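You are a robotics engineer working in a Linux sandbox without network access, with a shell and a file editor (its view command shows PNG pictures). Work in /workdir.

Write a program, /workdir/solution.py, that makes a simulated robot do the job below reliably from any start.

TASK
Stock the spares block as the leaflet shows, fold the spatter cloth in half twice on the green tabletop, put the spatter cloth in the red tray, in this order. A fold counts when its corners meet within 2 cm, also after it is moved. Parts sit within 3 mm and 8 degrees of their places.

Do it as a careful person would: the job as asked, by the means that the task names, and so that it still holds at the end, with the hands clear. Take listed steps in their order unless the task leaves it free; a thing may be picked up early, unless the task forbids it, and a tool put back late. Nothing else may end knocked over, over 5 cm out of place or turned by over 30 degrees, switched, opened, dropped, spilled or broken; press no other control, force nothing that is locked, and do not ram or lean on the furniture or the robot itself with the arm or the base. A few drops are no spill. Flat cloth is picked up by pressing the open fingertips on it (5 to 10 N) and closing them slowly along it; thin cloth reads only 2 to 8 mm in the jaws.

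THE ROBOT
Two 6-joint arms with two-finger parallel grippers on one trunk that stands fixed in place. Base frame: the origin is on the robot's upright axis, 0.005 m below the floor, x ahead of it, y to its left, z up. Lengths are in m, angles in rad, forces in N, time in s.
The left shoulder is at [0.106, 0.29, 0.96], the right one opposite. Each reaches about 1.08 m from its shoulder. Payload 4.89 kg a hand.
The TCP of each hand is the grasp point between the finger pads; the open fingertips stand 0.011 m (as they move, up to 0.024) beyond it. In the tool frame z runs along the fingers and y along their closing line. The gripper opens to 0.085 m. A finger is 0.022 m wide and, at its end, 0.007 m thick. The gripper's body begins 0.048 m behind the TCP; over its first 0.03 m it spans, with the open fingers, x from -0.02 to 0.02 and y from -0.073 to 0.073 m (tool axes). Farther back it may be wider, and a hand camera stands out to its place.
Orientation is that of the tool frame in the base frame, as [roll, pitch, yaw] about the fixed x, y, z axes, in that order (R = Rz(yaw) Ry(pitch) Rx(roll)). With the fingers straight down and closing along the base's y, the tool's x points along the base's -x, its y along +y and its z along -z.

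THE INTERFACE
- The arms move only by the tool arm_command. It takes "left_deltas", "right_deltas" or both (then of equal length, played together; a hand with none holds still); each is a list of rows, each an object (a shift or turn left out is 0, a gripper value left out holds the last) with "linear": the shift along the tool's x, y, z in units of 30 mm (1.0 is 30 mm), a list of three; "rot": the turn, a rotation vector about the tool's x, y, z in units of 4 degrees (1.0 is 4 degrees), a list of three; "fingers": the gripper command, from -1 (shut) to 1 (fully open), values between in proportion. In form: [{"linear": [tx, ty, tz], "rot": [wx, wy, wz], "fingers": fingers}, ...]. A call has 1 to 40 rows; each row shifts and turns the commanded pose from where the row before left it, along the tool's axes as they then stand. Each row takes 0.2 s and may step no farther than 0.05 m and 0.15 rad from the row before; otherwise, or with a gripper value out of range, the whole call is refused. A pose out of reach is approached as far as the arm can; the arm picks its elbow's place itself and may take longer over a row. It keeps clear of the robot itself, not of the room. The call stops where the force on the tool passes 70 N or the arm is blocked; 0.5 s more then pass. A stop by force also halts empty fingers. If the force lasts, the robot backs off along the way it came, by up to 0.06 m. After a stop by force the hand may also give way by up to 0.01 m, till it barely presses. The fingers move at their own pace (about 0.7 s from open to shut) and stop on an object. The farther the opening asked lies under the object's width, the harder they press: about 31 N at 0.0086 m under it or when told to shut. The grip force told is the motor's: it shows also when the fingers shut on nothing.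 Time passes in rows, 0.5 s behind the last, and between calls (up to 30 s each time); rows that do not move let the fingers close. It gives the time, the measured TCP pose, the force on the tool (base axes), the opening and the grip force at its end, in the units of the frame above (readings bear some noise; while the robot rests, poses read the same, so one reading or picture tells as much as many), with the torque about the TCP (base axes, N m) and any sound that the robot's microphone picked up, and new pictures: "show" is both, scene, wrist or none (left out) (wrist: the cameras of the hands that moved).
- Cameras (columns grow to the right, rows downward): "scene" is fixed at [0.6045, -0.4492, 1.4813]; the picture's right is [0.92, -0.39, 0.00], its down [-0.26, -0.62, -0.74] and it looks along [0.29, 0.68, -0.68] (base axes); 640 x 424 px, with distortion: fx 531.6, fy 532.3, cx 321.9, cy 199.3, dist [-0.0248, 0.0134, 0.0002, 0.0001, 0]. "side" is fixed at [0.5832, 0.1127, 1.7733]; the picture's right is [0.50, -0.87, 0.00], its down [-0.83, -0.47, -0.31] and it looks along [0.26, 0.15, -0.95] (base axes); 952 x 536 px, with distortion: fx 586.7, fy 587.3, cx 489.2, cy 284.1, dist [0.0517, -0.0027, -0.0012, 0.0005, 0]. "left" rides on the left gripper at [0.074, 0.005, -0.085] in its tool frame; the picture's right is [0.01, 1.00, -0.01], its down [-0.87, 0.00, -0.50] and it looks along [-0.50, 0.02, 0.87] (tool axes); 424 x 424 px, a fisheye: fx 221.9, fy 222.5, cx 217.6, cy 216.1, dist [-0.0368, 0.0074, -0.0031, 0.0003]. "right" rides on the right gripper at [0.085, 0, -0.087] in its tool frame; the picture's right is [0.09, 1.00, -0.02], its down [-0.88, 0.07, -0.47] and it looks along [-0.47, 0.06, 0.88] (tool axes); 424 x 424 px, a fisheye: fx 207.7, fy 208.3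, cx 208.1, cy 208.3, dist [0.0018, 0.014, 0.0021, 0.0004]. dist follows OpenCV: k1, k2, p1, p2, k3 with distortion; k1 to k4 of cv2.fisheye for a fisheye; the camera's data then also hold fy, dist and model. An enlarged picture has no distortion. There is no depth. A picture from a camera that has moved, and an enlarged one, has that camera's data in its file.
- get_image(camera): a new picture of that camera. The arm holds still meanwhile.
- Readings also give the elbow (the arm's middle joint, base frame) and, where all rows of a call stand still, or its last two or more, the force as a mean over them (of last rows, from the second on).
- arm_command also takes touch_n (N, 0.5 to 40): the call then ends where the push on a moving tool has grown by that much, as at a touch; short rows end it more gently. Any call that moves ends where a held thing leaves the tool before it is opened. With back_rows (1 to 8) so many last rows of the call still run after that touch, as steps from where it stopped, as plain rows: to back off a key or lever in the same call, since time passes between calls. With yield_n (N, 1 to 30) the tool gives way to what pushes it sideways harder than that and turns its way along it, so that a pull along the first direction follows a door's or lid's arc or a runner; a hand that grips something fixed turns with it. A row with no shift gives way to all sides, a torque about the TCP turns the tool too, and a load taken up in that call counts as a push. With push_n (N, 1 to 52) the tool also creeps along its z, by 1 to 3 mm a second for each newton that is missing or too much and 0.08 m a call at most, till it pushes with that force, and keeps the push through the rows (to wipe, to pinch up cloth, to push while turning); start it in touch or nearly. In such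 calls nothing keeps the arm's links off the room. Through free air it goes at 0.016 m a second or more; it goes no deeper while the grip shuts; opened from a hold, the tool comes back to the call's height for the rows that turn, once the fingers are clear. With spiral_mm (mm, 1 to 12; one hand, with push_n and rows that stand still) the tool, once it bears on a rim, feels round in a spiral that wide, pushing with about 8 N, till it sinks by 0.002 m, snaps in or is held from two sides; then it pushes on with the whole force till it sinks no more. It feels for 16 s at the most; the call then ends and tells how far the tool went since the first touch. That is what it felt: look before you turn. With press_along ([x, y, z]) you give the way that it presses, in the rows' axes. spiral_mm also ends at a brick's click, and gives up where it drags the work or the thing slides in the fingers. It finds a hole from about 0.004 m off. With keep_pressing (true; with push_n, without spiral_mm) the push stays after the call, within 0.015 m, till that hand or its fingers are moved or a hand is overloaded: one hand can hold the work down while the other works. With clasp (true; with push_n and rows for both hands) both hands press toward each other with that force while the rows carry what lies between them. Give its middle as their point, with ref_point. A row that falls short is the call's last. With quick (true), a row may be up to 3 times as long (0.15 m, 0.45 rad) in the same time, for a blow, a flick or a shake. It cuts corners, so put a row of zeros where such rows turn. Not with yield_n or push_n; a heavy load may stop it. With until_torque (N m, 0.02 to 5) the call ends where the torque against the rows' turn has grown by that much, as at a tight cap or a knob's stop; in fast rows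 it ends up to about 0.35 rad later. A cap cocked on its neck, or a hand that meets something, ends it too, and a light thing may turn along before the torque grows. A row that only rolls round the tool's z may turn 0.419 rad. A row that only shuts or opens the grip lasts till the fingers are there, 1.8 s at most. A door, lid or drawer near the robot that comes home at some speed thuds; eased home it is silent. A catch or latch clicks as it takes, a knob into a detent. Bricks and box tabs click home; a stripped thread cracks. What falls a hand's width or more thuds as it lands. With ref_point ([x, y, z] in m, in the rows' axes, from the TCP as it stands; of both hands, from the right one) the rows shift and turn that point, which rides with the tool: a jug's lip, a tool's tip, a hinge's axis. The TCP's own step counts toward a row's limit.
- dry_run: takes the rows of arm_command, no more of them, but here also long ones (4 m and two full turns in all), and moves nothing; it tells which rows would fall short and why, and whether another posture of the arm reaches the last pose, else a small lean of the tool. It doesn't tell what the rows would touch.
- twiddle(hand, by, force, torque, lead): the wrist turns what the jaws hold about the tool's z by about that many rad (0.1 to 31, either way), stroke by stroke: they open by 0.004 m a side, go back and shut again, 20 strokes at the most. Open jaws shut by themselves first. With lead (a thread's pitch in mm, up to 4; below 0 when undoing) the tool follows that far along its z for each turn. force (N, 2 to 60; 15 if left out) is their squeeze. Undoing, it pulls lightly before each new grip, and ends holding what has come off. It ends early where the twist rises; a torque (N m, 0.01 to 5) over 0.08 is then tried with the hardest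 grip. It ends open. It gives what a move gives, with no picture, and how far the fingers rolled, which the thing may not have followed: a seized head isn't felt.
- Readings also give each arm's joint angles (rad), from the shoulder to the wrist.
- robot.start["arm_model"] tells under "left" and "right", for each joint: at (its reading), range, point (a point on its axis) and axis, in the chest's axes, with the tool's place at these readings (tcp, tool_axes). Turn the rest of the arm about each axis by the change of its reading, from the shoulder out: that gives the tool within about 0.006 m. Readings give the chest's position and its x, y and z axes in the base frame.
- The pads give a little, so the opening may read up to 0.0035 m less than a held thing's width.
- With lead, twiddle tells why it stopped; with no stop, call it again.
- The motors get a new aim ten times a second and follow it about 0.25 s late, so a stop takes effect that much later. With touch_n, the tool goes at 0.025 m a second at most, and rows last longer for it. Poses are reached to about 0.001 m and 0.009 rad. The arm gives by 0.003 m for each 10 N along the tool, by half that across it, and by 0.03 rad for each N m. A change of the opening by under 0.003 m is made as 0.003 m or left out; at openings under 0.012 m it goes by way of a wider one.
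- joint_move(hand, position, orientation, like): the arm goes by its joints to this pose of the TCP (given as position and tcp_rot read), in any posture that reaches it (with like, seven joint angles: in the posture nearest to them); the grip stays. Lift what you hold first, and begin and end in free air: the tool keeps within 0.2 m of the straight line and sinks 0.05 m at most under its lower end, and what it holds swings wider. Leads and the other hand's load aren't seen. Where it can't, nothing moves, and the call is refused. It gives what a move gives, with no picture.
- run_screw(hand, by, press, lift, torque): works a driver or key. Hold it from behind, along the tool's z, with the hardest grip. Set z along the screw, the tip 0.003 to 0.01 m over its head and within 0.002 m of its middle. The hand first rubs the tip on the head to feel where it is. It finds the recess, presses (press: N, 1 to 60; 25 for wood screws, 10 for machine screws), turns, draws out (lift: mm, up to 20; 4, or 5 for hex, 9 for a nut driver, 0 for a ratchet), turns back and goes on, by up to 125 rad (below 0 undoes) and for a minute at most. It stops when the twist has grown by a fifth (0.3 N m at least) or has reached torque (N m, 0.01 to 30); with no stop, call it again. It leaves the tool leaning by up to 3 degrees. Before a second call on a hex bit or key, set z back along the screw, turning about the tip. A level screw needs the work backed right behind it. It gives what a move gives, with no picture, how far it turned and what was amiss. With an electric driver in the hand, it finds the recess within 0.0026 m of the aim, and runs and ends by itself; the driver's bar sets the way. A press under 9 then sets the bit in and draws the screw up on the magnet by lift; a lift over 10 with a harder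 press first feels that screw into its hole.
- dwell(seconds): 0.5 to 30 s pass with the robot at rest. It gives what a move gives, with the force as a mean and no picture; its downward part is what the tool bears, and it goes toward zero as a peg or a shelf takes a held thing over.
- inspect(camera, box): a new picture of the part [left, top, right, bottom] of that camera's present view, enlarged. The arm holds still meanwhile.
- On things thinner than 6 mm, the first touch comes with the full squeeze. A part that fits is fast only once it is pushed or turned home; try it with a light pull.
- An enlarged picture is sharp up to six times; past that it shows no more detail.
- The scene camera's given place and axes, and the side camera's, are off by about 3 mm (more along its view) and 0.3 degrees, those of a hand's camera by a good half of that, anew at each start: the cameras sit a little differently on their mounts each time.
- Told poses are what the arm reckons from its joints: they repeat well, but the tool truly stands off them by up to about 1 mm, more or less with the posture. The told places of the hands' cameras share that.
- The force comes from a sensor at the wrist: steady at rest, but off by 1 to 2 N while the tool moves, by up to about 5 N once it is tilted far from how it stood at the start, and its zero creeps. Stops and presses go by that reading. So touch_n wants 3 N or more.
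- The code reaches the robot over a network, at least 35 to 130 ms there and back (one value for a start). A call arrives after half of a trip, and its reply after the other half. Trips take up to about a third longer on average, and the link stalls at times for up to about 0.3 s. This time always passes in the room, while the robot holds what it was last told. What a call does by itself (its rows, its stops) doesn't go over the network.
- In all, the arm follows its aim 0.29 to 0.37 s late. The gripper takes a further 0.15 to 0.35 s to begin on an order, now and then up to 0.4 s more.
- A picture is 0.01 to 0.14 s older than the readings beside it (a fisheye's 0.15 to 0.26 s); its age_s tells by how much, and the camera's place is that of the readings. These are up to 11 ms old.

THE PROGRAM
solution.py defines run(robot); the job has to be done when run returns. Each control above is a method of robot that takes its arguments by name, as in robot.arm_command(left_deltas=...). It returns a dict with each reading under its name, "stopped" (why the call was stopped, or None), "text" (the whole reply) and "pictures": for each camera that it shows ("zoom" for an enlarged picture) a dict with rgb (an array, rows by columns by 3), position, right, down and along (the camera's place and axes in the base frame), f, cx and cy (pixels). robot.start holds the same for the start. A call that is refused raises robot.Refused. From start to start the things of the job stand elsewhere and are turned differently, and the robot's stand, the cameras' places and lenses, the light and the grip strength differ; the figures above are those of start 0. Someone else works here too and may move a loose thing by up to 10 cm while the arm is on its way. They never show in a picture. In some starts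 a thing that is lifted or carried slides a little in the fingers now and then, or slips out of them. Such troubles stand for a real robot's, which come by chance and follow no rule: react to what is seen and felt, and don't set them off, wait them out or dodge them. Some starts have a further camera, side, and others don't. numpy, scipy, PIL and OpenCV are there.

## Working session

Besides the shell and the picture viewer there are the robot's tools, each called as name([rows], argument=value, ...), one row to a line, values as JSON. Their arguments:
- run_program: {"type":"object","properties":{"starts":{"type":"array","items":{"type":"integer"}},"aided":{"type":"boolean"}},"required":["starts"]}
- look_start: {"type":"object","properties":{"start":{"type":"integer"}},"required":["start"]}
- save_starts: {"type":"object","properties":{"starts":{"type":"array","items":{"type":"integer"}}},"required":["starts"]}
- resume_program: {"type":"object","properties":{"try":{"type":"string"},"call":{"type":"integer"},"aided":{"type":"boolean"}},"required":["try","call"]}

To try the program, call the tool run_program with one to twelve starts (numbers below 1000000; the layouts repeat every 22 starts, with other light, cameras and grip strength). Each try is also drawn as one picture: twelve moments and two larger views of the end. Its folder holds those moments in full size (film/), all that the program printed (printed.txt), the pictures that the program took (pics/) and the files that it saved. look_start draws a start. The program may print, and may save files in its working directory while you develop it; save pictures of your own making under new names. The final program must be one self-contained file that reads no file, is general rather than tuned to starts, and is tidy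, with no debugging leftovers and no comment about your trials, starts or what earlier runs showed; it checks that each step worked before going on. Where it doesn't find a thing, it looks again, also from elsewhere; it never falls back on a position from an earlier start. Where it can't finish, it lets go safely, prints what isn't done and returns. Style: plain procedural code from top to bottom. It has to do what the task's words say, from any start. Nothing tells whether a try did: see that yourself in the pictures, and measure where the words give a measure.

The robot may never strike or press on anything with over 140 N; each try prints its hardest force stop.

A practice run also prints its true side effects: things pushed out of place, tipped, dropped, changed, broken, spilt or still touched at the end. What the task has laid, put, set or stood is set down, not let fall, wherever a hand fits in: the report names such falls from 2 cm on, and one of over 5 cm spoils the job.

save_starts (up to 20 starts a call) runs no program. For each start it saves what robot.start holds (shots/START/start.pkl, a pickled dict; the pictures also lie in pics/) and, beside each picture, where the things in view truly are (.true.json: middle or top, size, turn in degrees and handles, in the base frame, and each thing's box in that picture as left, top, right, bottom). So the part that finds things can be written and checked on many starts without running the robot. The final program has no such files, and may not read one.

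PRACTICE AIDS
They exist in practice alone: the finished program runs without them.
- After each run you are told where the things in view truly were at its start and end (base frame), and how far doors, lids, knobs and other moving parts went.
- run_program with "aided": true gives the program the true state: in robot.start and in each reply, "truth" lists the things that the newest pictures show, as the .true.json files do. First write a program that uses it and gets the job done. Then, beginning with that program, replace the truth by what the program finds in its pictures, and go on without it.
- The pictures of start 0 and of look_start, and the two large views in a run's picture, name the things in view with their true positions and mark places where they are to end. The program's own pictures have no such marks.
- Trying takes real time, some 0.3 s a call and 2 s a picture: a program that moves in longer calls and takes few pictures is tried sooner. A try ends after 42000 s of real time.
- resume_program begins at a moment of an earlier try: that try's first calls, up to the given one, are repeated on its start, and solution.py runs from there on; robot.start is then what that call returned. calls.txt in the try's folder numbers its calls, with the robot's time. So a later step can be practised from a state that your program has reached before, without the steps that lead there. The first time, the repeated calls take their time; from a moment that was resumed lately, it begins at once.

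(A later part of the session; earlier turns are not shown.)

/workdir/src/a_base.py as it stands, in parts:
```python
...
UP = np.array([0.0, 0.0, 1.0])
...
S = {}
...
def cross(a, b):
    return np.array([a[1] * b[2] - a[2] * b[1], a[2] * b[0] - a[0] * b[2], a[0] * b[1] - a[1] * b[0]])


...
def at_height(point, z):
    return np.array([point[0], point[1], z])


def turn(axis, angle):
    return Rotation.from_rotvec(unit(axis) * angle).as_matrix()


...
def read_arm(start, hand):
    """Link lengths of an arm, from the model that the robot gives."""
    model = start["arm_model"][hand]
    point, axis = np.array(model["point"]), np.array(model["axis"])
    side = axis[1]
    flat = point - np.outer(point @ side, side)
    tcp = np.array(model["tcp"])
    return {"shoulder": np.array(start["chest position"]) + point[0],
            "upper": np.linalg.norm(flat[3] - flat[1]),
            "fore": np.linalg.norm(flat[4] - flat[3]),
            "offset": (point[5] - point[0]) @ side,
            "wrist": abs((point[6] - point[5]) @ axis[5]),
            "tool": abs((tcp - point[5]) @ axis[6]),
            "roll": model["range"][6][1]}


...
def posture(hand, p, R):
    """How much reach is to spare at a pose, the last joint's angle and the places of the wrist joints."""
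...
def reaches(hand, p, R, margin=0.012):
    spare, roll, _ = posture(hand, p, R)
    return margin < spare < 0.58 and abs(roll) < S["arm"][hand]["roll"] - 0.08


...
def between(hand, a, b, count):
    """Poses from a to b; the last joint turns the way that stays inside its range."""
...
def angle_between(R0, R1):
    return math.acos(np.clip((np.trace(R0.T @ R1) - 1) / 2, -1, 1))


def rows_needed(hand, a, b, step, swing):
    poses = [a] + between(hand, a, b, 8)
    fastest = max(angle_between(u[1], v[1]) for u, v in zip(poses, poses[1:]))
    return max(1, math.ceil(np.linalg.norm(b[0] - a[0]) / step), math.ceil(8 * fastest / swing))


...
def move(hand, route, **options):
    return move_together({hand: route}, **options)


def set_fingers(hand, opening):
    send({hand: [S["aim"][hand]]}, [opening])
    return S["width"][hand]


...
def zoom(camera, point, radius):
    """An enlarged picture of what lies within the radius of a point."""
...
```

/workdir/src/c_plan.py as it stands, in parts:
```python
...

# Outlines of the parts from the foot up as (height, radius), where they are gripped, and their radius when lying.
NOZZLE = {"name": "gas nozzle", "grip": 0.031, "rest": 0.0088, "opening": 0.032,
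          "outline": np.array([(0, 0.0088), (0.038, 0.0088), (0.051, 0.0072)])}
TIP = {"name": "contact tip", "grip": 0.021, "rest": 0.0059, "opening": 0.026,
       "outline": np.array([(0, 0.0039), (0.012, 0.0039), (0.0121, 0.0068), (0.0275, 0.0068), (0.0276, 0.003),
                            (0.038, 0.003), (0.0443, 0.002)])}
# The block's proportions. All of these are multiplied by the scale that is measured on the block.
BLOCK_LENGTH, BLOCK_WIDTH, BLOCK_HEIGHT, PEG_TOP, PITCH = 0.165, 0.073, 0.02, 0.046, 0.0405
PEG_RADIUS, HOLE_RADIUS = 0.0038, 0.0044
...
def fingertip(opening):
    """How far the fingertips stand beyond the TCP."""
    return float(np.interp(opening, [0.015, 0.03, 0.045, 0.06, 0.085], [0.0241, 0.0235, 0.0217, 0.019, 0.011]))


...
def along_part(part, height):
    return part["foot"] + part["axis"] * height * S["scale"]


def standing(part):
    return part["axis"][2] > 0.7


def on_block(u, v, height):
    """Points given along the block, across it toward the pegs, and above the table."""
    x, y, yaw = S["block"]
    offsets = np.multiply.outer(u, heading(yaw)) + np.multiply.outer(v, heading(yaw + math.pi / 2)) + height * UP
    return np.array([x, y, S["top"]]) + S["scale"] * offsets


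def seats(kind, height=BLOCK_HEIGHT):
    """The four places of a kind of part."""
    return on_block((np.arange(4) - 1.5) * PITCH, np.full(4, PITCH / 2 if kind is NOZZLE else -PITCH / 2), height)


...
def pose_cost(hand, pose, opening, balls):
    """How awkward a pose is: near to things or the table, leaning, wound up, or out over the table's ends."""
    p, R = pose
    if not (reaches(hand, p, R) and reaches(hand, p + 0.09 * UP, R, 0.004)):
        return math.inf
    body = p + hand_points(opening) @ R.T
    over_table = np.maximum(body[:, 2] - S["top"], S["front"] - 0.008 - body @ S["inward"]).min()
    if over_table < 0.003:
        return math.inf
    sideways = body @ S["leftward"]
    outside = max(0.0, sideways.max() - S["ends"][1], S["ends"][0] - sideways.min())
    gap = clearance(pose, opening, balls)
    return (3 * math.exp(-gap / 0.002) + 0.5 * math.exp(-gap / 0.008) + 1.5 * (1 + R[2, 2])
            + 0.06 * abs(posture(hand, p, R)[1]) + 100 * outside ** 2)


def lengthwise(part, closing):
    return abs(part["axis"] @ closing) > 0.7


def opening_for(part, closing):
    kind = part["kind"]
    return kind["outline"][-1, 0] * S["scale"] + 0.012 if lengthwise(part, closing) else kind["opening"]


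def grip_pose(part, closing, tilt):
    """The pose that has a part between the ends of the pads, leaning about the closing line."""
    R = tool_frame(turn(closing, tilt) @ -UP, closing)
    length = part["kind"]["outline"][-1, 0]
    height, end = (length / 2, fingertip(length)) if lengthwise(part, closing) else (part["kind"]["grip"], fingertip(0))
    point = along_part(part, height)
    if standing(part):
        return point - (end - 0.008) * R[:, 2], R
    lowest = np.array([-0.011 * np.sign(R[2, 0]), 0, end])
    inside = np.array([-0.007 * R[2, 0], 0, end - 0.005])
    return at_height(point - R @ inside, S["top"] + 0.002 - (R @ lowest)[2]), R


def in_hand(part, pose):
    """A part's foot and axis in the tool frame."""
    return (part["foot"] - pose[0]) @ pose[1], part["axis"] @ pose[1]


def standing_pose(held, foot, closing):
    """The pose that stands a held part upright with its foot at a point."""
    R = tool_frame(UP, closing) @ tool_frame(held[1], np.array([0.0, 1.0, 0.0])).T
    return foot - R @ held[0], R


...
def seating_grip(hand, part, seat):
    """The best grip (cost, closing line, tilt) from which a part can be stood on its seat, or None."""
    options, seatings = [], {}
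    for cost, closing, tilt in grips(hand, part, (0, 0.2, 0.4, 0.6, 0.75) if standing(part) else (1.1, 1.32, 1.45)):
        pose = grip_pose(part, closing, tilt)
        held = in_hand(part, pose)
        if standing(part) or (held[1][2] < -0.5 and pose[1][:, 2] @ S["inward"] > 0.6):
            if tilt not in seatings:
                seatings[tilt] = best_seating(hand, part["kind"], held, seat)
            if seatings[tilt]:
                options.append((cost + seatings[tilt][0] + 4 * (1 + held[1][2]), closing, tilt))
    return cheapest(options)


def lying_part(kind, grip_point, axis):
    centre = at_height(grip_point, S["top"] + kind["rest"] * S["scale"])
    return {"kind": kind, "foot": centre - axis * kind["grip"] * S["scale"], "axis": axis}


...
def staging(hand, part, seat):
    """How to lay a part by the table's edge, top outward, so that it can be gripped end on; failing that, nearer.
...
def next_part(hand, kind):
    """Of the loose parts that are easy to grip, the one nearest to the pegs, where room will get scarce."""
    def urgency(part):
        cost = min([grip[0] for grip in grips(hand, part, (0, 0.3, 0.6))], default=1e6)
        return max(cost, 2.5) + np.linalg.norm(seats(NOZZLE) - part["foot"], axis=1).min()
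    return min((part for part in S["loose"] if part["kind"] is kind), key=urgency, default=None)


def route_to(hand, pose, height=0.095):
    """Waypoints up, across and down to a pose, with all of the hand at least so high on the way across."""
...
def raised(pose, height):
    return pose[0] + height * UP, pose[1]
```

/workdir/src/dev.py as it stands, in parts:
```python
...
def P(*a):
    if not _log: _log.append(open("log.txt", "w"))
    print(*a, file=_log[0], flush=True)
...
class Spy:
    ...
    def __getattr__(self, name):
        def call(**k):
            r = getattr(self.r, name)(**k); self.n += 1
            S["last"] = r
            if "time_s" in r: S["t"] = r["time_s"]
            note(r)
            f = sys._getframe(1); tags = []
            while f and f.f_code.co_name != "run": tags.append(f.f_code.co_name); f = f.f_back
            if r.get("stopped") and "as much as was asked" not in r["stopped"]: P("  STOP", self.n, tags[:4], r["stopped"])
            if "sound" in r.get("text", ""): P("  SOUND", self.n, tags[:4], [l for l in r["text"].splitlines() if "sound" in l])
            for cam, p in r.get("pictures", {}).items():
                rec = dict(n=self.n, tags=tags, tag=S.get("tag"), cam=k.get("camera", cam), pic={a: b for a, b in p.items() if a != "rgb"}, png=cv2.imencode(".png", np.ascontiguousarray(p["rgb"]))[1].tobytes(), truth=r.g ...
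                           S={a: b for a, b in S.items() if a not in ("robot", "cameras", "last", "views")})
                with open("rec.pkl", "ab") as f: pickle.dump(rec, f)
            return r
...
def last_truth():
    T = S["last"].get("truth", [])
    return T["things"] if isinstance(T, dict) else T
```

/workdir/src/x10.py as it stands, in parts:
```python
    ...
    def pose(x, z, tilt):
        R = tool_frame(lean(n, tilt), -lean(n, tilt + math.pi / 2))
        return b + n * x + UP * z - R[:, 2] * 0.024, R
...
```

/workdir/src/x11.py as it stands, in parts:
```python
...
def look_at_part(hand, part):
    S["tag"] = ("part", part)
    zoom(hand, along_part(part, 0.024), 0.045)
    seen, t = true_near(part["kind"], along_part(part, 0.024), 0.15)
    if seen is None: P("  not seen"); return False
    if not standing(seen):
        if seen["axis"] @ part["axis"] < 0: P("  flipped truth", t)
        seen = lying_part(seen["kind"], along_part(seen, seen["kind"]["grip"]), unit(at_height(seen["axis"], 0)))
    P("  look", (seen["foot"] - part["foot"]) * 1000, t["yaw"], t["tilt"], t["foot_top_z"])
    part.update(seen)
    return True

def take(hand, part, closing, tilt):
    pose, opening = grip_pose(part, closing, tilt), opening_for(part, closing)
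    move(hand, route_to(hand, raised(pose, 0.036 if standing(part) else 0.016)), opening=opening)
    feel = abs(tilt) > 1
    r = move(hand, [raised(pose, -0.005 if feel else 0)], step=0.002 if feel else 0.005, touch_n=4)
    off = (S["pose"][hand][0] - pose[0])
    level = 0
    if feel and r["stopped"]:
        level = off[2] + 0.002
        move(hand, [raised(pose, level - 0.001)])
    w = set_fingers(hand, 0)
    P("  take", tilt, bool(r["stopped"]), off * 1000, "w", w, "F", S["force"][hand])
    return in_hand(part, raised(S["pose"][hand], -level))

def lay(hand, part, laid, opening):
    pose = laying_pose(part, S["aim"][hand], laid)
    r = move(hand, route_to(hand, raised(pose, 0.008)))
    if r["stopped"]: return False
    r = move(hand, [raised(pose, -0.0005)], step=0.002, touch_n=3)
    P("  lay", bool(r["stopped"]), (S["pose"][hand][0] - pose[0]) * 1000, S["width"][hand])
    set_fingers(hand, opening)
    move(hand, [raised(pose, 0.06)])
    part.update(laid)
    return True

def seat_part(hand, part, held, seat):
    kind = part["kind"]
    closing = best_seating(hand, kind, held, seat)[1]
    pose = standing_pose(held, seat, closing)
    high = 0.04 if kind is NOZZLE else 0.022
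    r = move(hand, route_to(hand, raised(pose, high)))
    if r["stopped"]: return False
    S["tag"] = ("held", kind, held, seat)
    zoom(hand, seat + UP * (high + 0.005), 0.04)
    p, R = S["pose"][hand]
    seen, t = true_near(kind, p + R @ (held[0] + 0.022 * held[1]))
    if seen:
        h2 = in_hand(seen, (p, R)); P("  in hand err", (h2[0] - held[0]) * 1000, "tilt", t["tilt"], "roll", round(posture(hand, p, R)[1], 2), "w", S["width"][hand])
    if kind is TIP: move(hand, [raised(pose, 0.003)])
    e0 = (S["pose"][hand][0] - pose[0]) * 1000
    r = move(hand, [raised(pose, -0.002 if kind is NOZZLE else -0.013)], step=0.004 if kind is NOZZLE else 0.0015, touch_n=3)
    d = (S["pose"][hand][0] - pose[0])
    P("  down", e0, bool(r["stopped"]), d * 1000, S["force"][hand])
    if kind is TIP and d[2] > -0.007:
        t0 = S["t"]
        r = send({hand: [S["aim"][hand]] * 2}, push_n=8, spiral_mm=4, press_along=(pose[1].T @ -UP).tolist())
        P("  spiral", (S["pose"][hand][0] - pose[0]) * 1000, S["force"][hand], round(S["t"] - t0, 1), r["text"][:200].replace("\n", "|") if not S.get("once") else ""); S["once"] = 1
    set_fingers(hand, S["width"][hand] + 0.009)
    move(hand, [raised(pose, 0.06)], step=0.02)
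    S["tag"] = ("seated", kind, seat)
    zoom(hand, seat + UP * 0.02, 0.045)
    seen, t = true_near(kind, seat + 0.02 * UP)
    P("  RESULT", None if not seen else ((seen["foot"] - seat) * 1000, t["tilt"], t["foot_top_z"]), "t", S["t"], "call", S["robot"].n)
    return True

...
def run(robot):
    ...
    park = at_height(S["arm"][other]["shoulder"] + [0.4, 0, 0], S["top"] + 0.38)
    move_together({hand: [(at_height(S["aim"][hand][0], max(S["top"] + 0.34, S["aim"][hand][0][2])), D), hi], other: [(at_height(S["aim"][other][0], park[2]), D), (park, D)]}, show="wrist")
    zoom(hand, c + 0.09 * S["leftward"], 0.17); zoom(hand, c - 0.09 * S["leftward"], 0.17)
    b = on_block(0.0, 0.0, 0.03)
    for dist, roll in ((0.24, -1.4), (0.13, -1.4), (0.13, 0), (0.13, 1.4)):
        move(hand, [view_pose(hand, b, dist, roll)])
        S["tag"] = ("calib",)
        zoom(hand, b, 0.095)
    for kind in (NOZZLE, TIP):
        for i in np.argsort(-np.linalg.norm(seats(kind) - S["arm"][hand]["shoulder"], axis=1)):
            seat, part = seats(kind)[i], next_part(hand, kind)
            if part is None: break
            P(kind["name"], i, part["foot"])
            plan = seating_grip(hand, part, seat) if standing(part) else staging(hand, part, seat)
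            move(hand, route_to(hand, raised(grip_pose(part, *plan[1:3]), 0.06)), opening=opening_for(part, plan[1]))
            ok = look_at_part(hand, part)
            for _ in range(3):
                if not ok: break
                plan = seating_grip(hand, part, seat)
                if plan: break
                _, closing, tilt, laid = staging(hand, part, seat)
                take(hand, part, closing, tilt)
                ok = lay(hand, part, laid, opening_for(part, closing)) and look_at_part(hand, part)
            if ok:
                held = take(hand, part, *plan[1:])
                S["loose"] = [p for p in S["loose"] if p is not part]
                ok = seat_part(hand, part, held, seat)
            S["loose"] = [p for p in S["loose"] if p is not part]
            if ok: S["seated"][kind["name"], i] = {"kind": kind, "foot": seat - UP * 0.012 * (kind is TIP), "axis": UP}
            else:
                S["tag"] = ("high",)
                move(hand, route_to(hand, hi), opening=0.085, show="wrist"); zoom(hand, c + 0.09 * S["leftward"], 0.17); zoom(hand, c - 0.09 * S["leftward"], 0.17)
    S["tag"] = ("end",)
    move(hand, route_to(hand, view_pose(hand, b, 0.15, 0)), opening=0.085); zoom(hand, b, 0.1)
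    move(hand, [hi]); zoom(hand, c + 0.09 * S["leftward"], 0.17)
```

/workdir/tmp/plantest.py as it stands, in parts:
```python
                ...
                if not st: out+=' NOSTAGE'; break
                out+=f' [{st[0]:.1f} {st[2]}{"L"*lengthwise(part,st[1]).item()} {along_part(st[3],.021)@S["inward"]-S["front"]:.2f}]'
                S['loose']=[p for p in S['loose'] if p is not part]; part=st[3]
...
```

View /workdir/tmp/m.png

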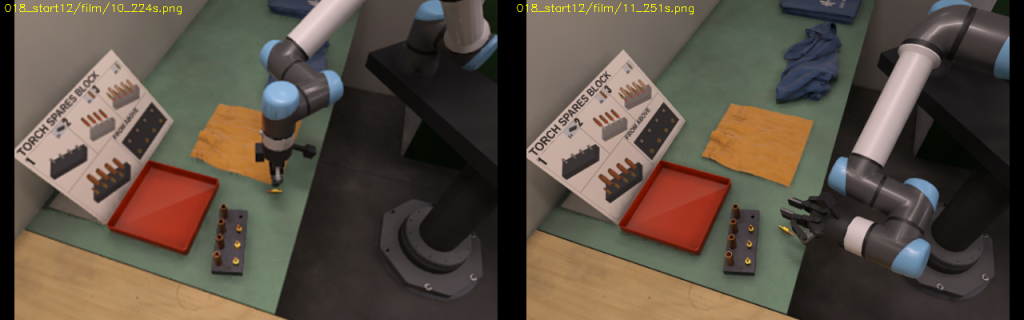

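```bash
cd /workdir && python3 - <<'E'
s=open('src/a_base.py').read()
s=s.replace('''            "roll": model["range"][6][1]}''','''            "bend": model["range"][4],
            "roll": model["range"][6][1]}''')
s=s.replace('''    spare, roll, _ = posture(hand, p, R)
    return margin < spare < 0.58 and abs(roll) < S["arm"][hand]["roll"] - 0.08
''','''    """Whether the arm takes a pose inside its joints' ranges and away from the wrist's singular posture."""
    arm = S["arm"][hand]
    spare, roll, (_, second, first) = posture(hand, p, R)
    side = (second - first) / arm["offset"]
    if not margin < spare < 0.58 or abs(roll) > arm["roll"] - 0.08 or abs(side @ R[:, 2]) > 0.85:
        return False
    span = np.linalg.norm(first - arm["shoulder"])
    bend = (math.acos((first - arm["shoulder"])[2] / span)
            + math.acos((arm["fore"] ** 2 + span ** 2 - arm["upper"] ** 2) / (2 * arm["fore"] * span))
            + math.atan2(R[:, 2] @ cross(side, UP), -R[2, 2]))
    return arm["bend"][0] + 0.1 < bend < arm["bend"][1] - 0.1
''')
s=s.replace('''    poses = [a] + between(hand, a, b, 8)
    fastest = max(angle_between(u[1], v[1]) for u, v in zip(poses, poses[1:]))
    return max(1, math.ceil(np.linalg.norm(b[0] - a[0]) / step), math.ceil(8 * fastest / swing))
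''','''    count = max(1, math.ceil(np.linalg.norm(b[0] - a[0]) / step),
                math.ceil(abs(posture(hand, *a)[1] - posture(hand, *b)[1])))
    while count < 200:
        poses = [a] + between(hand, a, b, count)
        fastest = max(angle_between(u[1], v[1]) for u, v in zip(poses, poses[1:]))
        if fastest <= swing:
            break
        count = math.ceil(count * fastest / swing)
    return count
''')
s=s.replace('''def set_fingers(''','''def arrived(hand, pose, within=0.004):
    p, R = S["pose"][hand]
    return np.linalg.norm(p - pose[0]) < within and angle_between(R, pose[1]) < 0.06


def set_fingers(''')
open('src/a_base.py','w').write(s)

s=open('src/c_plan.py').read()
s=s.replace('''# Outlines of the parts from the foot up as (height, radius), where they are gripped, and their radius when lying.
NOZZLE = {"name": "gas nozzle", "grip": 0.031, "rest"''','''# The parts from the foot up: the outline as (height, radius), the radius that they rest on when lying,
# the height at which they are gripped from the side and the lowest that the fingers reach when gripped end on.
NOZZLE = {"name": "gas nozzle", "waist": 0.022, "lowest": 0.024, "rest"''')
s=s.replace('"grip": 0.021,','"waist": 0.02, "lowest": 0.016,')
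s=s.replace('0.165, 0.073, 0.02, 0.046, 0.0405','0.165, 0.073, 0.0232, 0.0464, 0.0405')
a=s.index('    length = part["kind"]["outline"][-1, 0]\n    height, end'); b=s.index('def in_hand')
s=s[:a]+'''    kind, axis = part["kind"], part["axis"]
    length = kind["outline"][-1, 0]
    end = fingertip(length if lengthwise(part, closing) else 0)
    corners = np.array([R @ [x, 0, end] for x in (-0.011, 0.011)])
    p = along_part(part, length / 2 if lengthwise(part, closing) else kind["waist"]) - (end - 0.007) * R[:, 2]
    if end_on(part, R):
        p += axis * ((along_part(part, kind["lowest"]) - p) @ axis - (corners @ axis).min())
    else:
        p += 0.007 * R[2, 0] * R[:, 0]
    return (p if standing(part) else at_height(p, S["top"] + 0.002 - corners[:, 2].min())), R


'''+s[b:]
s=s.replace('def opening_for','''def end_on(part, R):
    return standing(part) or R[:, 2] @ part["axis"] < -0.8


def opening_for''')
s=s.replace('else (1.1, 1.32, 1.45))','else (1.2, 1.33, 1.45))')
s=s.replace('(held[1][2] < -0.5 and pose','(end_on(part, pose[1]) and pose')
s=s.replace('+ 4 * (1 + held[1][2])','+ (4 if standing(part) else 12) * (1 + held[1][2])')
s=s.replace('def lying_part(kind, grip_point, axis):\n    centre = at_height(grip_point,','def lying_part(kind, waist, axis):\n    centre = at_height(waist,').replace('axis * kind["grip"]','axis * kind["waist"]')
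s=s.replace('''    sideways = body @ S["leftward"]
''','''    _, roll, joints = posture(hand, p, R)
    sideways = np.concatenate([body @ S["leftward"]] + [joint @ S["leftward"] + np.array([-0.06, 0.06])
                                                        for joint in joints if joint[2] < S["top"] + 0.3])
''').replace('0.06 * abs(posture(hand, p, R)[1])','0.06 * abs(roll)')
open('src/c_plan.py','w').write(s)

s=open('src/x11.py').read()
s=s.replace('seen["kind"]["grip"]','seen["kind"]["waist"]')
s=s.replace('''    P("  look", (seen["foot"] - part["foot"]) * 1000, t["yaw"], t["tilt"], t["foot_top_z"])
''','''    if np.linalg.norm(seen["foot"] - part["foot"]) > 0.002: P("  MOVED", (seen["foot"] - part["foot"]) * 1000, t["yaw"], t["tilt"], t["foot_top_z"], S["robot"].n)
    if np.linalg.norm(seen["foot"] - part["foot"]) > 0.02: return False
''')
s=s.replace('''    P("  take", tilt, bool(r["stopped"]), off * 1000, "w", w, "F", S["force"][hand])
''','''    P("  take", tilt, bool(r["stopped"]), (off * 1000).round(1), "w", w)
    if w < 0.004: return None
''')
s=s.replace('''    P("  lay", bool(r["stopped"]), (S["pose"][hand][0] - pose[0]) * 1000, S["width"][hand])
''','''    if r["stopped"]: P("  lay", bool(r["stopped"]), (S["pose"][hand][0] - pose[0]) * 1000, S["width"][hand])
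''')
s=s.replace('high = 0.04 if kind is NOZZLE else 0.022','high = 0.042 if kind is NOZZLE else 0.032')
s=s.replace('''    S["tag"] = ("held", kind, held, seat)
    zoom(hand, seat + UP * (high + 0.005), 0.04)
''','''    S["tag"] = ("seat", kind, held, seat)
    zoom(hand, seat + 0.01 * UP, 0.065)
    for t in last_truth():
        if t["name"] == "spares block":
            old = on_block(0.0, 0.0, 0); new = at_height(t["centre"], old[2]); da = math.radians(t["yaw"]) - S["block"][2]
            if np.linalg.norm(new - old) > 0.0015: P("  BLOCK MOVED", new - old, da)
            seat = new + turn(UP, da) @ (seat - old); S["block"] = (*new[:2], math.radians(t["yaw"])); pose = standing_pose(held, seat, closing)
    S["tag"] = ("held", kind, held, seat)
    p, R = S["pose"][hand]
    zoom(hand, p + R @ (held[0] + 0.027 * held[1]), 0.032)
''')
s=s.replace('(h2[0] - held[0]) * 1000, "tilt"','((h2[0] - held[0]) * 1000).round(1), "tilt"')
s=s.replace('''    if kind is TIP: move(hand, [raised(pose, 0.003)])''','''    if seen and np.linalg.norm(h2[0] - held[0]) > 0.0025:
        P("  SLID", S["robot"].n); pose = standing_pose(h2, seat, closing)
    move(hand, [raised(pose, 0.003 if kind is TIP else 0.028)])''')
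s=s.replace('-0.002 if kind is NOZZLE else -0.013','0.0005 if kind is NOZZLE else -0.008').replace('d[2] > -0.007','d[2] > -0.005')
s=s.replace('P("  down", e0, bool(r["stopped"]), d * 1000, S["force"][hand])','P("  down", e0.round(1), bool(r["stopped"]), (d * 1000).round(1))')
s=s.replace('''P("  spiral", (S["pose"][hand][0] - pose[0]) * 1000, S["force"][hand], round(S["t"] - t0, 1), r["text"][:200].replace("\\n", "|") if not S.get("once") else ""); S["once"] = 1''','''P("  spiral", ((S["pose"][hand][0] - pose[0]) * 1000).round(1), round(S["t"] - t0, 1))''')
s=s.replace('((seen["foot"] - seat) * 1000, t["tilt"], t["foot_top_z"])','(((seen["foot"] - seat) * 1000).round(1).tolist(), t["tilt"])')
a=s.index('    for kind in (NOZZLE, TIP):'); b=s.index('    S["tag"] = ("end",)')
s=s[:a]+'''    for kind in (NOZZLE, TIP):
      for i in np.argsort(-np.linalg.norm(seats(kind) - S["arm"][hand]["shoulder"], axis=1)):
        for attempt in range(3):
            seat, part = seats(kind)[i], next_part(hand, kind)
            if part is None: break
            P(kind["name"], i, part["foot"])
            plan = seating_grip(hand, part, seat) if standing(part) else staging(hand, part, seat)
            if not plan: P("NOPLAN"); break
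            move(hand, route_to(hand, raised(grip_pose(part, *plan[1:3]), 0.06)), opening=opening_for(part, plan[1]))
            ok = look_at_part(hand, part)
            for _ in range(3):
                if not ok: break
                plan = seating_grip(hand, part, seat)
                if plan: break
                _, closing, tilt, laid = staging(hand, part, seat)
                ok = take(hand, part, closing, tilt) and lay(hand, part, laid, opening_for(part, closing)) and look_at_part(hand, part)
            if ok:
                held = take(hand, part, *plan[1:])
                S["loose"] = [p for p in S["loose"] if p is not part]
                ok = held and seat_part(hand, part, held, seat)
            if ok:
                S["seated"][kind["name"], i] = {"kind": kind, "foot": seats(kind)[i] - UP * 0.0115 * (kind is TIP), "axis": UP}
                break
            S["tag"] = ("high",)
            move(hand, route_to(hand, hi), show="wrist"); set_fingers(hand, 0.085); T = []
            for d in (0.09, -0.09): zoom(hand, c + d * S["leftward"], 0.17); T += last_truth()
            found = {tuple(t["centre"]): t for t in T if t["name"] in ("gas nozzle", "contact tip")}
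            S["loose"] = [q for q in map(true_part, found.values()) if all(np.linalg.norm(q["foot"] - o["foot"]) > 0.008 for o in S["seated"].values())]
            P("  RESURVEY", [(t["name"][0], t["centre"], t["tilt"]) for t in found.values() if t["name"] == kind["name"]])
'''+s[b:]
open('src/x11.py','w').write(s)
s=open('src/dev.py').read()
s=s.replace('''"as much as was asked" not in r["stopped"]: P("  STOP", self.n, tags[:4], r["stopped"])''','''"as much as was asked" not in r["stopped"] and "it sank" not in r["stopped"]: P("  STOP", self.n, tags[1:5], r["stopped"][:110])''')
open('src/dev.py','w').write(s)
E
sed -i 's/along_part(st\[3\],.021)/along_part(st[3],.02)/' tmp/plantest.py; cd tmp; python3 plantest.py 1 2 5 12 13 15 21; cd ..; cat src/a_base.py src/c_plan.py src/dev.py src/x11.py > solution.py
```

```text
1 left  .7/-.2 .8/-.4 .1/0 .1/0 [4.6 0 .06] 4.1/1.2 [4.1 -.25 .03] 3.3/-1.45 [3.3 0 .03] 2.7/-1.45 [2.7 -.25 .03] 2.0/-1.45 3
2 right  .1/0 .2/0 .1/0 .1/0 [3.5 .7 .03] 1.7/-1.33 [2.7 .25 .03] 1.8/-1.33 [2.3 0 .03] 1.8/-1.33 [2.3 0 .03] 1.8/1.33 3
5 right  .2/0 .1/0 .1/0 .1/0 [3.0 0 .03] 1.7/-1.33 [2.3 0 .03] 1.8/1.33 [2.3 0 .03] 1.8/1.33 [2.0 0 .06] 1.8/1.33 2
12 right  1.1/-.4 .3/-.2 .3/-.2 .1/0 [2.2 0 .06] 1.7/-1.33 [2.0 0 .06] 1.8/1.33 [2.0 0 .06] 1.8/1.33 [2.0 0 .06] 1.8/1.33 2
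13 left  .2/0 .4/.2 .1/0 .1/0 [4.8 .25L .06] 2.2/-1.2 [2.8 -.25 .06] 2.1/-1.2 [2.9 0 .06] 1.8/-1.33 [2.0 0 .06] 1.7/-1.33 5
15 right  .3/0 .1/0 .1/0 .1/0 [2.9 .5 .03] 1.7/-1.33 [2.4 0 .03] 1.8/-1.33 [2.3 0 .03] 1.8/-1.33 [2.0 0 .06] 1.8/1.33 4
21 right  .1/0 .1/0 .7/-.4 .2/-.2 [2.2 0 .06] 1.7/-1.33 [3.9 0L .06] 1.8/-1.33 [2.2 0 .06] 1.8/-1.33 [2.1 0 .06] 1.8/-1.33 2
```

run_program(starts=[1,2,3,5,7,13,17,21], aided=true)

```text
start 1: the program crashed; ended at 264 s after 72 calls; force stops 0; side effects: kit nozzle3 is still touched; picture: runs/021_start1/film.png
truly, at the start (base frame, m): spares block middle [0.92, 0.103, 0.768], turned 63.0 degrees; gas nozzle middle [0.85, -0.041, 0.771], turned -51.0 degrees; contact tip middle [0.79, -0.091, 0.75], turned 45.0 degrees; gas nozzle middle [0.801, -0.019, 0.771], turned 28.0 degrees; contact tip middle [0.754, -0.117, 0.75], turned 52.0 degrees; gas nozzle middle [0.665, -0.146, 0.771], turned -169.0 degrees; contact tip middle [0.852, -0.124, 0.75], turned 57.0 degrees; gas nozzle middle [0.918, -0.035, 0.771], turned 39.0 degrees; contact tip middle [0.832, -0.168, 0.75], turned 55.0 degrees; spatter cloth middle [0.768, -0.36, 0.746], its own corners [[0.753, -0.158, 0.745], [0.566, -0.365, 0.746], [0.794, -0.549, 0.745], [0.955, -0.365, 0.745]], 97% lying open; green tabletop top [0.611, -0.714, 0.744], turned -129.0 degrees; red tray top [1.023, -0.206, 0.748], turned -134.0 degrees; blue work t-shirt middle [0.45, -0.623, 0.767], its own corners (two of the hem, then the upper outer ends) [[0.631, -0.516, 0.745], [0.484, -0.577, 0.745], [0.518, -0.722, 0.756], [0.587, -0.572, 0.76]], the middle of its top edge [0.359, -0.759, 0.785], 23% lying open; black paint tin middle [0.797, 0.347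, 0.805], turned 136.0 degrees
truly, at the end (base frame, m): spares block middle [0.92, 0.103, 0.768], turned 63.0 degrees; gas nozzle middle [0.93, 0.169, 0.795], turned 23.0 degrees; contact tip middle [0.79, -0.091, 0.75], turned 45.0 degrees; gas nozzle middle [0.801, -0.019, 0.771], turned 28.0 degrees; contact tip middle [0.754, -0.117, 0.75], turned 52.0 degrees; gas nozzle middle [0.665, -0.146, 0.771], turned -169.0 degrees; contact tip middle [0.852, -0.124, 0.75], turned 57.0 degrees; gas nozzle middle [0.918, 0.133, 0.82], turned 19.0 degrees; contact tip middle [0.832, -0.168, 0.75], turned 55.0 degrees; spatter cloth middle [0.768, -0.36, 0.746], its own corners [[0.753, -0.158, 0.745], [0.566, -0.365, 0.746], [0.794, -0.549, 0.745], [0.955, -0.365, 0.745]], 97% lying open; green tabletop top [0.611, -0.714, 0.744], turned -129.0 degrees; red tray top [1.023, -0.206, 0.748], turned -134.0 degrees; short steel tube middle [1.017, 0.241, 0.804], turned -87.0 degrees; degreaser spray bottle middle [1.151, 0.184, 0.856], turned 112.0 degrees; black paint tin middle [0.797, 0.347, 0.805], turned 136.0 degrees; flanged bronze bush middle [1.068, 0.358, 0.758], turned -46.0 degrees
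Traceback (most recent call last):
  File "solution.py", line 741, in run
    ok = held and seat_part(hand, part, held, seat)
                  ~~~~~~~~~^^^^^^^^^^^^^^^^^^^^^^^^
  File "solution.py", line 675, in seat_part
    move(hand, [raised(pose, 0.003 if kind is TIP else 0.028)])
    ~~~~^^^^^^^^^^^^^^^^^^^^^^^^^^^^^^^^^^^^^^^^^^^^^^^^^^^^^^^
  File "solution.py", line 189, in move
    return move_together({hand: route}, **options)
  File "solution.py", line 181, in move_together
    reply = send({hand: poses[first:first + 40] for hand, poses in paths.items()},
  File "solution.py", line 163, in send
    reply = note(S["robot"].arm_command(**deltas, **options))
                 ~~~~~~~~~~~~~~~~~~~~~~^^^^^^^^^^^^^^^^^^^^^
  File "solution.py", line 590, in call
    r = getattr(self.r, name)(**k); self.n += 1
Refused: row 36 steps farther than a row can; nothing moved

start 2: the program ran to its end; ended at 289 s after 158 calls; force stops 0; side effects: none; picture: runs/021_start2/film.png
truly, at the start (base frame, m): spares block middle [0.831, -0.123, 0.756], turned -128.0 degrees; gas nozzle middle [0.589, -0.283, 0.759], turned -60.0 degrees; contact tip middle [0.715, -0.18, 0.739], turned 61.0 degrees; gas nozzle middle [0.776, -0.064, 0.759], turned -110.0 degrees; contact tip middle [0.688, -0.205, 0.739], turned 43.0 degrees; gas nozzle middle [0.828, -0.01, 0.759], turned 2.0 degrees; contact tip middle [0.762, -0.225, 0.739], turned 40.0 degrees; gas nozzle middle [0.734, -0.132, 0.759], turned 159.0 degrees; contact tip middle [0.752, -0.295, 0.739], turned 43.0 degrees; spatter cloth middle [0.696, -0.425, 0.735], its own corners [[0.673, -0.226, 0.734], [0.494, -0.437, 0.736], [0.729, -0.614, 0.734], [0.883, -0.421, 0.734]], 97% lying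 open; green tabletop top [0.562, -0.831, 0.734], turned -128.0 degrees; red tray top [0.971, -0.263, 0.738], turned -135.0 degrees; short steel tube middle [0.713, 0.196, 0.794], turned -109.0 degrees; water bottle middle [0.911, 0.138, 0.869], turned 82.0 degrees
truly, at the end (base frame, m): spares block middle [0.831, -0.123, 0.756], turned -128.0 degrees; gas nozzle middle [0.809, -0.184, 0.782], turned -26.0 degrees; contact tip middle [0.827, -0.095, 0.767], turned 43.0 degrees; gas nozzle middle [0.834, -0.152, 0.782], turned -51.0 degrees; contact tip middle [0.777, -0.16, 0.767], turned 45.0 degrees; gas nozzle middle [0.859, -0.119, 0.782], turned 76.0 degrees; contact tip middle [0.853, -0.062, 0.767], turned 45.0 degrees; gas nozzle middle [0.884, -0.088, 0.782], turned -140.0 degrees; contact tip middle [0.802, -0.127, 0.767], turned 47.0 degrees; spatter cloth middle [0.696, -0.425, 0.735], its own corners [[0.673, -0.225, 0.736], [0.494, -0.437, 0.736], [0.728, -0.613, 0.734], [0.882, -0.421, 0.734]], 97% lying open; green tabletop top [0.562, -0.831, 0.734], turned -128.0 degrees; red tray top [0.971, -0.263, 0.738], turned -135.0 degrees; red tray middle [0.971, -0.263, 0.751], turned -135.0 degrees; water bottle middle [0.911, 0.138, 0.869], turned 82.0 degrees; round frame foot middle [0.667, 0.486, 0.753], turned 18.0 degrees

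start 3: the program ran to its end; ended at 359 s after 188 calls; force stops 0; side effects: none; picture: runs/021_start3/film.png
truly, at the start (base frame, m): spares block middle [0.808, 0.37, 0.766], turned -88.0 degrees; gas nozzle middle [0.734, 0.411, 0.769], turned -30.0 degrees; contact tip middle [0.747, 0.266, 0.75], turned 69.0 degrees; gas nozzle middle [0.728, 0.49, 0.769], turned -54.0 degrees; contact tip middle [0.697, 0.226, 0.75], turned 79.0 degrees; gas nozzle middle [0.744, 0.35, 0.769], turned -34.0 degrees; contact tip middle [0.792, 0.183, 0.75], turned 87.0 degrees; gas nozzle middle [0.682, 0.306, 0.769], turned -128.0 degrees; contact tip middle [0.913, 0.191, 0.75], turned 83.0 degrees; spatter cloth middle [0.88, 0.034, 0.745], its own corners [[0.741, 0.181, 0.745], [0.726, -0.097, 0.746], [1.019, -0.097, 0.745], [1.028, 0.147, 0.745]], 97% lying open; green tabletop top [0.934, -0.369, 0.744], turned -96.0 degrees; red tray top [0.994, 0.322, 0.748], turned -112.0 degrees; water bottle middle [0.57, 0.681, 0.88], turned 150.0 degrees; blue work t-shirt middle [0.749, -0.38, 0.766], its own corners (two of the hem, then the upper outer ends) [[0.843, -0.191, 0.745], [0.752, -0.323, 0.745], [0.86, -0.426, 0.756], [0.837, -0.263, 0.76]], the middle of its top edge [0.747, -0.543, 0.785], 23% lying open
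truly, at the end (base frame, m): spares block middle [0.808, 0.37, 0.766], turned -88.0 degrees; gas nozzle middle [0.829, 0.35, 0.791], turned 66.0 degrees; contact tip middle [0.789, 0.309, 0.777], turned 119.0 degrees; gas nozzle middle [0.828, 0.39, 0.791], turned 66.0 degrees; contact tip middle [0.697, 0.226, 0.75], turned 79.0 degrees; gas nozzle middle [0.83, 0.31, 0.791], turned -30.0 degrees; contact tip middle [0.792, 0.183, 0.75], turned 87.0 degrees; gas nozzle middle [0.826, 0.43, 0.791], turned -29.0 degrees; contact tip middle [0.713, 0.276, 0.75], turned -116.0 degrees; spatter cloth middle [0.88, 0.034, 0.745], its own corners [[0.741, 0.181, 0.745], [0.726, -0.097, 0.746], [1.018, -0.096, 0.745], [1.027, 0.147, 0.745]], 97% lying open; green tabletop top [0.934, -0.369, 0.744], turned -96.0 degrees; red tray top [0.994, 0.322, 0.748], turned -112.0 degrees; red tray middle [0.994, 0.322, 0.761], turned -112.0 degrees

start 5: the program crashed; ended at 170 s after 56 calls; force stops 0; side effects: kit nozzle2 is still touched; picture: runs/021_start5/film.png
truly, at the start (base frame, m): spares block middle [0.815, -0.185, 0.763], turned -122.0 degrees; gas nozzle middle [0.789, -0.11, 0.765], turned 91.0 degrees; contact tip middle [0.711, -0.198, 0.746], turned 51.0 degrees; gas nozzle middle [0.618, -0.265, 0.765], turned -103.0 degrees; contact tip middle [0.67, -0.249, 0.746], turned 45.0 degrees; gas nozzle middle [0.732, -0.149, 0.765], turned 32.0 degrees; contact tip middle [0.738, -0.267, 0.746], turned 60.0 degrees; gas nozzle middle [0.584, -0.312, 0.765], turned -107.0 degrees; contact tip middle [0.737, -0.34, 0.746], turned 65.0 degrees; spatter cloth middle [0.688, -0.517, 0.742], its own corners [[0.649, -0.318, 0.741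], [0.488, -0.546, 0.742], [0.736, -0.702, 0.741], [0.875, -0.5, 0.741]], 97% lying open; green tabletop top [0.519, -0.874, 0.74], turned -131.0 degrees; red tray top [0.951, -0.359, 0.744], turned -126.0 degrees; degreaser spray bottle middle [0.82, 0.174, 0.853], turned 65.0 degrees; blue work t-shirt middle [0.36, -0.778, 0.763], its own corners (two of the hem, then the upper outer ends) [[0.545, -0.676, 0.742], [0.396, -0.732, 0.741], [0.426, -0.878, 0.753], [0.5, -0.731, 0.756]], the middle of its top edge [0.266, -0.911, 0.781], 23% lying open
truly, at the end (base frame, m): spares block middle [0.813, -0.188, 0.763], turned -122.0 degrees; gas nozzle middle [0.863, -0.147, 0.788], turned 144.0 degrees; contact tip middle [0.711, -0.198, 0.746], turned 51.0 degrees; gas nozzle middle [0.618, -0.265, 0.765], turned -103.0 degrees; contact tip middle [0.67, -0.249, 0.746], turned 45.0 degrees; gas nozzle middle [0.838, -0.173, 0.799], turned -69.0 degrees; contact tip middle [0.738, -0.267, 0.746], turned 60.0 degrees; gas nozzle middle [0.584, -0.312, 0.765], turned -107.0 degrees; contact tip middle [0.737, -0.34, 0.746], turned 65.0 degrees; spatter cloth middle [0.688, -0.517, 0.742], its own corners [[0.649, -0.318, 0.741], [0.488, -0.546, 0.742], [0.736, -0.702, 0.741], [0.875, -0.5, 0.741]], 97% lying open; red tray top [0.951, -0.359, 0.744], turned -126.0 degrees; red tray middle [0.951, -0.359, 0.757], turned -126.0 degrees; brush jar middle [1.024, 0.078, 0.795], turned -71.0 degrees; degreaser spray bottle middle [0.82, 0.174, 0.853], turned 65.0 degrees; flanged bronze bush middle [1.235, -0.017, 0.754], turned -36.0 degrees; round frame foot middle [0.701, 0.438, 0.761], turned 10.0 degrees
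Traceback (most recent call last):
  File "solution.py", line 741, in run
    ok = held and seat_part(hand, part, held, seat)
                  ~~~~~~~~~^^^^^^^^^^^^^^^^^^^^^^^^
  File "solution.py", line 675, in seat_part
    move(hand, [raised(pose, 0.003 if kind is TIP else 0.028)])
    ~~~~^^^^^^^^^^^^^^^^^^^^^^^^^^^^^^^^^^^^^^^^^^^^^^^^^^^^^^^
  File "solution.py", line 189, in move
    return move_together({hand: route}, **options)
  File "solution.py", line 181, in move_together
    reply = send({hand: poses[first:first + 40] for hand, poses in paths.items()},
  File "solution.py", line 163, in send
    reply = note(S["robot"].arm_command(**deltas, **options))
                 ~~~~~~~~~~~~~~~~~~~~~~^^^^^^^^^^^^^^^^^^^^^
  File "solution.py", line 590, in call
    r = getattr(self.r, name)(**k); self.n += 1
Refused: row 40 steps farther than a row can; nothing moved

start 7: the program ran to its end; ended at 296 s after 159 calls; force stops 0; side effects: none; picture: runs/021_start7/film.png
truly, at the start (base frame, m): spares block middle [0.723, 0.508, 0.772], turned -87.0 degrees; gas nozzle middle [0.632, 0.472, 0.774], turned 72.0 degrees; contact tip middle [0.682, 0.379, 0.754], turned 106.0 degrees; gas nozzle middle [0.634, 0.42, 0.774], turned 39.0 degrees; contact tip middle [0.65, 0.33, 0.754], turned 110.0 degrees; gas nozzle middle [0.868, 0.608, 0.774], turned 110.0 degrees; contact tip middle [0.78, 0.4, 0.754], turned 86.0 degrees; gas nozzle middle [0.638, 0.276, 0.774], turned 141.0 degrees; contact tip middle [0.772, 0.326, 0.754], turned 87.0 degrees; spatter cloth middle [0.869, 0.171, 0.75], its own corners [[0.733, 0.322, 0.749], [0.711, 0.044, 0.75], [1.004, 0.037, 0.749], [1.02, 0.281, 0.749]], 97% lying open; green tabletop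 top [0.981, -0.21, 0.748], turned -87.0 degrees; red tray top [0.925, 0.445, 0.752], turned -89.0 degrees; blue work t-shirt middle [0.799, -0.25, 0.771], its own corners (two of the hem, then the upper outer ends) [[0.863, -0.048, 0.749], [0.794, -0.192, 0.749], [0.916, -0.277, 0.76], [0.868, -0.12, 0.764]], the middle of its top edge [0.823, -0.411, 0.789], 23% lying open
truly, at the end (base frame, m): spares block middle [0.723, 0.508, 0.772], turned -87.0 degrees; gas nozzle middle [0.741, 0.573, 0.799], turned 88.0 degrees; contact tip middle [0.701, 0.529, 0.783], turned 121.0 degrees; gas nozzle middle [0.743, 0.531, 0.799], turned 113.0 degrees; contact tip middle [0.706, 0.444, 0.783], turned 135.0 degrees; gas nozzle middle [0.745, 0.489, 0.799], turned -158.0 degrees; contact tip middle [0.698, 0.571, 0.783], turned 150.0 degrees; gas nozzle middle [0.748, 0.447, 0.799], turned -127.0 degrees; contact tip middle [0.703, 0.486, 0.783], turned 120.0 degrees; spatter cloth middle [0.868, 0.174, 0.75], its own corners [[0.734, 0.326, 0.751], [0.71, 0.047, 0.75], [1.001, 0.037, 0.749], [1.019, 0.283, 0.749]], 97% lying open; green tabletop top [0.981, -0.21, 0.748], turned -87.0 degrees; red tray top [0.925, 0.445, 0.752], turned -89.0 degrees; red tray middle [0.925, 0.445, 0.765], turned -89.0 degrees

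start 13: the program ran to its end; ended at 312 s after 160 calls; force stops 0; side effects: none; picture: runs/021_start13/film.png
truly, at the start (base frame, m): spares block middle [0.728, 0.439, 0.768], turned -98.0 degrees; gas nozzle middle [0.624, 0.36, 0.771], turned 45.0 degrees; contact tip middle [0.666, 0.316, 0.75], turned 98.0 degrees; gas nozzle middle [0.652, 0.521, 0.771], turned 32.0 degrees; contact tip middle [0.655, 0.278, 0.75], turned 80.0 degrees; gas nozzle middle [0.645, 0.394, 0.771], turned -112.0 degrees; contact tip middle [0.731, 0.322, 0.75], turned 87.0 degrees; gas nozzle middle [0.612, 0.214, 0.771], turned 41.0 degrees; contact tip middle [0.825, 0.28, 0.75], turned 57.0 degrees; spatter cloth middle [0.8, 0.077, 0.746], its own corners [[0.654, 0.216, 0.745], [0.654, -0.062, 0.746], [0.947, -0.047, 0.745], [0.943, 0.196, 0.745]], 96% lying open; green tabletop top [0.927, -0.293, 0.744], turned -90.0 degrees; red tray top [0.947, 0.424, 0.748], turned -90.0 degrees
truly, at the end (base frame, m): spares block middle [0.729, 0.439, 0.768], turned -98.0 degrees; gas nozzle middle [0.747, 0.415, 0.795], turned 97.0 degrees; contact tip middle [0.704, 0.421, 0.78], turned 120.0 degrees; gas nozzle middle [0.753, 0.457, 0.795], turned -62.0 degrees; contact tip middle [0.698, 0.379, 0.78], turned 120.0 degrees; gas nozzle middle [0.759, 0.499, 0.795], turned -68.0 degrees; contact tip middle [0.717, 0.507, 0.78], turned 134.0 degrees; gas nozzle middle [0.741, 0.373, 0.795], turned 110.0 degrees; contact tip middle [0.71, 0.464, 0.78], turned 119.0 degrees; spatter cloth middle [0.8, 0.077, 0.746], its own corners [[0.654, 0.216, 0.745], [0.654, -0.062, 0.746], [0.947, -0.047, 0.745], [0.943, 0.196, 0.745]], 96% lying open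; green tabletop top [0.927, -0.293, 0.744], turned -90.0 degrees; red tray top [0.947, 0.424, 0.748], turned -90.0 degrees; red tray middle [0.947, 0.424, 0.762], turned -90.0 degrees; water bottle middle [0.811, 0.75, 0.88], turned -6.0 degrees

start 17: the program ran to its end; ended at 310 s after 167 calls; force stops 0; side effects: none; picture: runs/021_start17/film.png
truly, at the start (base frame, m): spares block middle [0.799, 0.39, 0.761], turned -99.0 degrees; gas nozzle middle [0.689, 0.375, 0.763], turned 46.0 degrees; contact tip middle [0.697, 0.318, 0.745], turned 111.0 degrees; gas nozzle middle [0.685, 0.497, 0.763], turned -178.0 degrees; contact tip middle [0.705, 0.25, 0.745], turned 76.0 degrees; gas nozzle middle [0.727, 0.402, 0.763], turned 118.0 degrees; contact tip middle [0.798, 0.281, 0.745], turned 85.0 degrees; gas nozzle middle [0.657, 0.259, 0.763], turned 125.0 degrees; contact tip middle [0.773, 0.243, 0.745], turned 99.0 degrees; spatter cloth middle [0.793, 0.066, 0.741], its own corners [[0.654, 0.213, 0.74], [0.639, -0.065, 0.741], [0.932, -0.064, 0.74], [0.941, 0.178, 0.74]], 96% lying open; green tabletop top [0.932, -0.325, 0.739], turned -94.0 degrees; red tray top [0.975, 0.35, 0.743], turned -104.0 degrees; blue work t-shirt middle [0.747, -0.341, 0.762], its own corners (two of the hem, then the upper outer ends) [[0.836, -0.149, 0.74], [0.749, -0.283, 0.74], [0.859, -0.383, 0.751], [0.832, -0.221, 0.755]], the middle of its top edge [0.75, -0.504, 0.78], 23% lying open; oil can middle [0.483, 0.69, 0.832], turned 125.0 degrees
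truly, at the end (base frame, m): spares block middle [0.799, 0.39, 0.761], turned -99.0 degrees; gas nozzle middle [0.822, 0.406, 0.786], turned 104.0 degrees; contact tip middle [0.777, 0.373, 0.771], turned 149.0 degrees; gas nozzle middle [0.816, 0.368, 0.786], turned -103.0 degrees; contact tip middle [0.77, 0.335, 0.771], turned 160.0 degrees; gas nozzle middle [0.828, 0.445, 0.786], turned -172.0 degrees; contact tip middle [0.79, 0.451, 0.771], turned 135.0 degrees; gas nozzle middle [0.81, 0.329, 0.786], turned -164.0 degrees; contact tip middle [0.783, 0.413, 0.771], turned 102.0 degrees; spatter cloth middle [0.793, 0.066, 0.741], its own corners [[0.654, 0.213, 0.74], [0.639, -0.065, 0.741], [0.932, -0.064, 0.74], [0.941, 0.178, 0.74]], 96% lying open; green tabletop top [0.932, -0.325, 0.739], turned -94.0 degrees; red tray top [0.975, 0.35, 0.743], turned -104.0 degrees; red tray middle [0.975, 0.35, 0.756], turned -104.0 degrees

start 21: the program ran to its end; ended at 270 s after 158 calls; force stops 0; side effects: none; picture: runs/021_start21/film.png
truly, at the start (base frame, m): spares block middle [0.836, -0.181, 0.755], turned -157.0 degrees; gas nozzle middle [0.841, -0.101, 0.757], turned -178.0 degrees; contact tip middle [0.743, -0.232, 0.738], turned 34.0 degrees; gas nozzle middle [0.699, -0.195, 0.757], turned -89.0 degrees; contact tip middle [0.687, -0.25, 0.738], turned 32.0 degrees; gas nozzle middle [0.903, -0.068, 0.757], turned -58.0 degrees; contact tip middle [0.808, -0.277, 0.738], turned 31.0 degrees; gas nozzle middle [0.992, -0.159, 0.757], turned -89.0 degrees; contact tip middle [0.748, -0.311, 0.738], turned 66.0 degrees; spatter cloth middle [0.721, -0.525, 0.733], its own corners [[0.735, -0.324, 0.733],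 [0.52, -0.501, 0.734], [0.719, -0.717, 0.733], [0.905, -0.558, 0.733]], 98% lying open; green tabletop top [0.462, -0.828, 0.732], turned -140.0 degrees; red tray top [0.963, -0.398, 0.736], turned -129.0 degrees; blue work t-shirt middle [0.321, -0.707, 0.754], its own corners (two of the hem, then the upper outer ends) [[0.521, -0.637, 0.733], [0.364, -0.668, 0.733], [0.369, -0.817, 0.744], [0.467, -0.684, 0.748]], the middle of its top edge [0.207, -0.822, 0.773], 23% lying open
truly, at the end (base frame, m): spares block middle [0.836, -0.181, 0.755], turned -157.0 degrees; gas nozzle middle [0.9, -0.176, 0.78], turned -103.0 degrees; contact tip middle [0.847, -0.154, 0.765], turned 15.0 degrees; gas nozzle middle [0.862, -0.191, 0.78], turned -74.0 degrees; contact tip middle [0.772, -0.186, 0.765], turned 44.0 degrees; gas nozzle middle [0.788, -0.224, 0.78], turned -92.0 degrees; contact tip middle [0.885, -0.138, 0.765], turned 60.0 degrees; gas nozzle middle [0.825, -0.207, 0.78], turned -119.0 degrees; contact tip middle [0.809, -0.17, 0.765], turned 13.0 degrees; spatter cloth middle [0.721, -0.525, 0.733], its own corners [[0.735, -0.324, 0.733], [0.52, -0.501, 0.734], [0.718, -0.716, 0.733], [0.904, -0.557, 0.733]], 98% lying open; green tabletop top [0.462, -0.828, 0.732], turned -140.0 degrees; red tray top [0.963, -0.398, 0.736], turned -129.0 degrees; red tray middle [0.963, -0.398, 0.749], turned -129.0 degrees
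```

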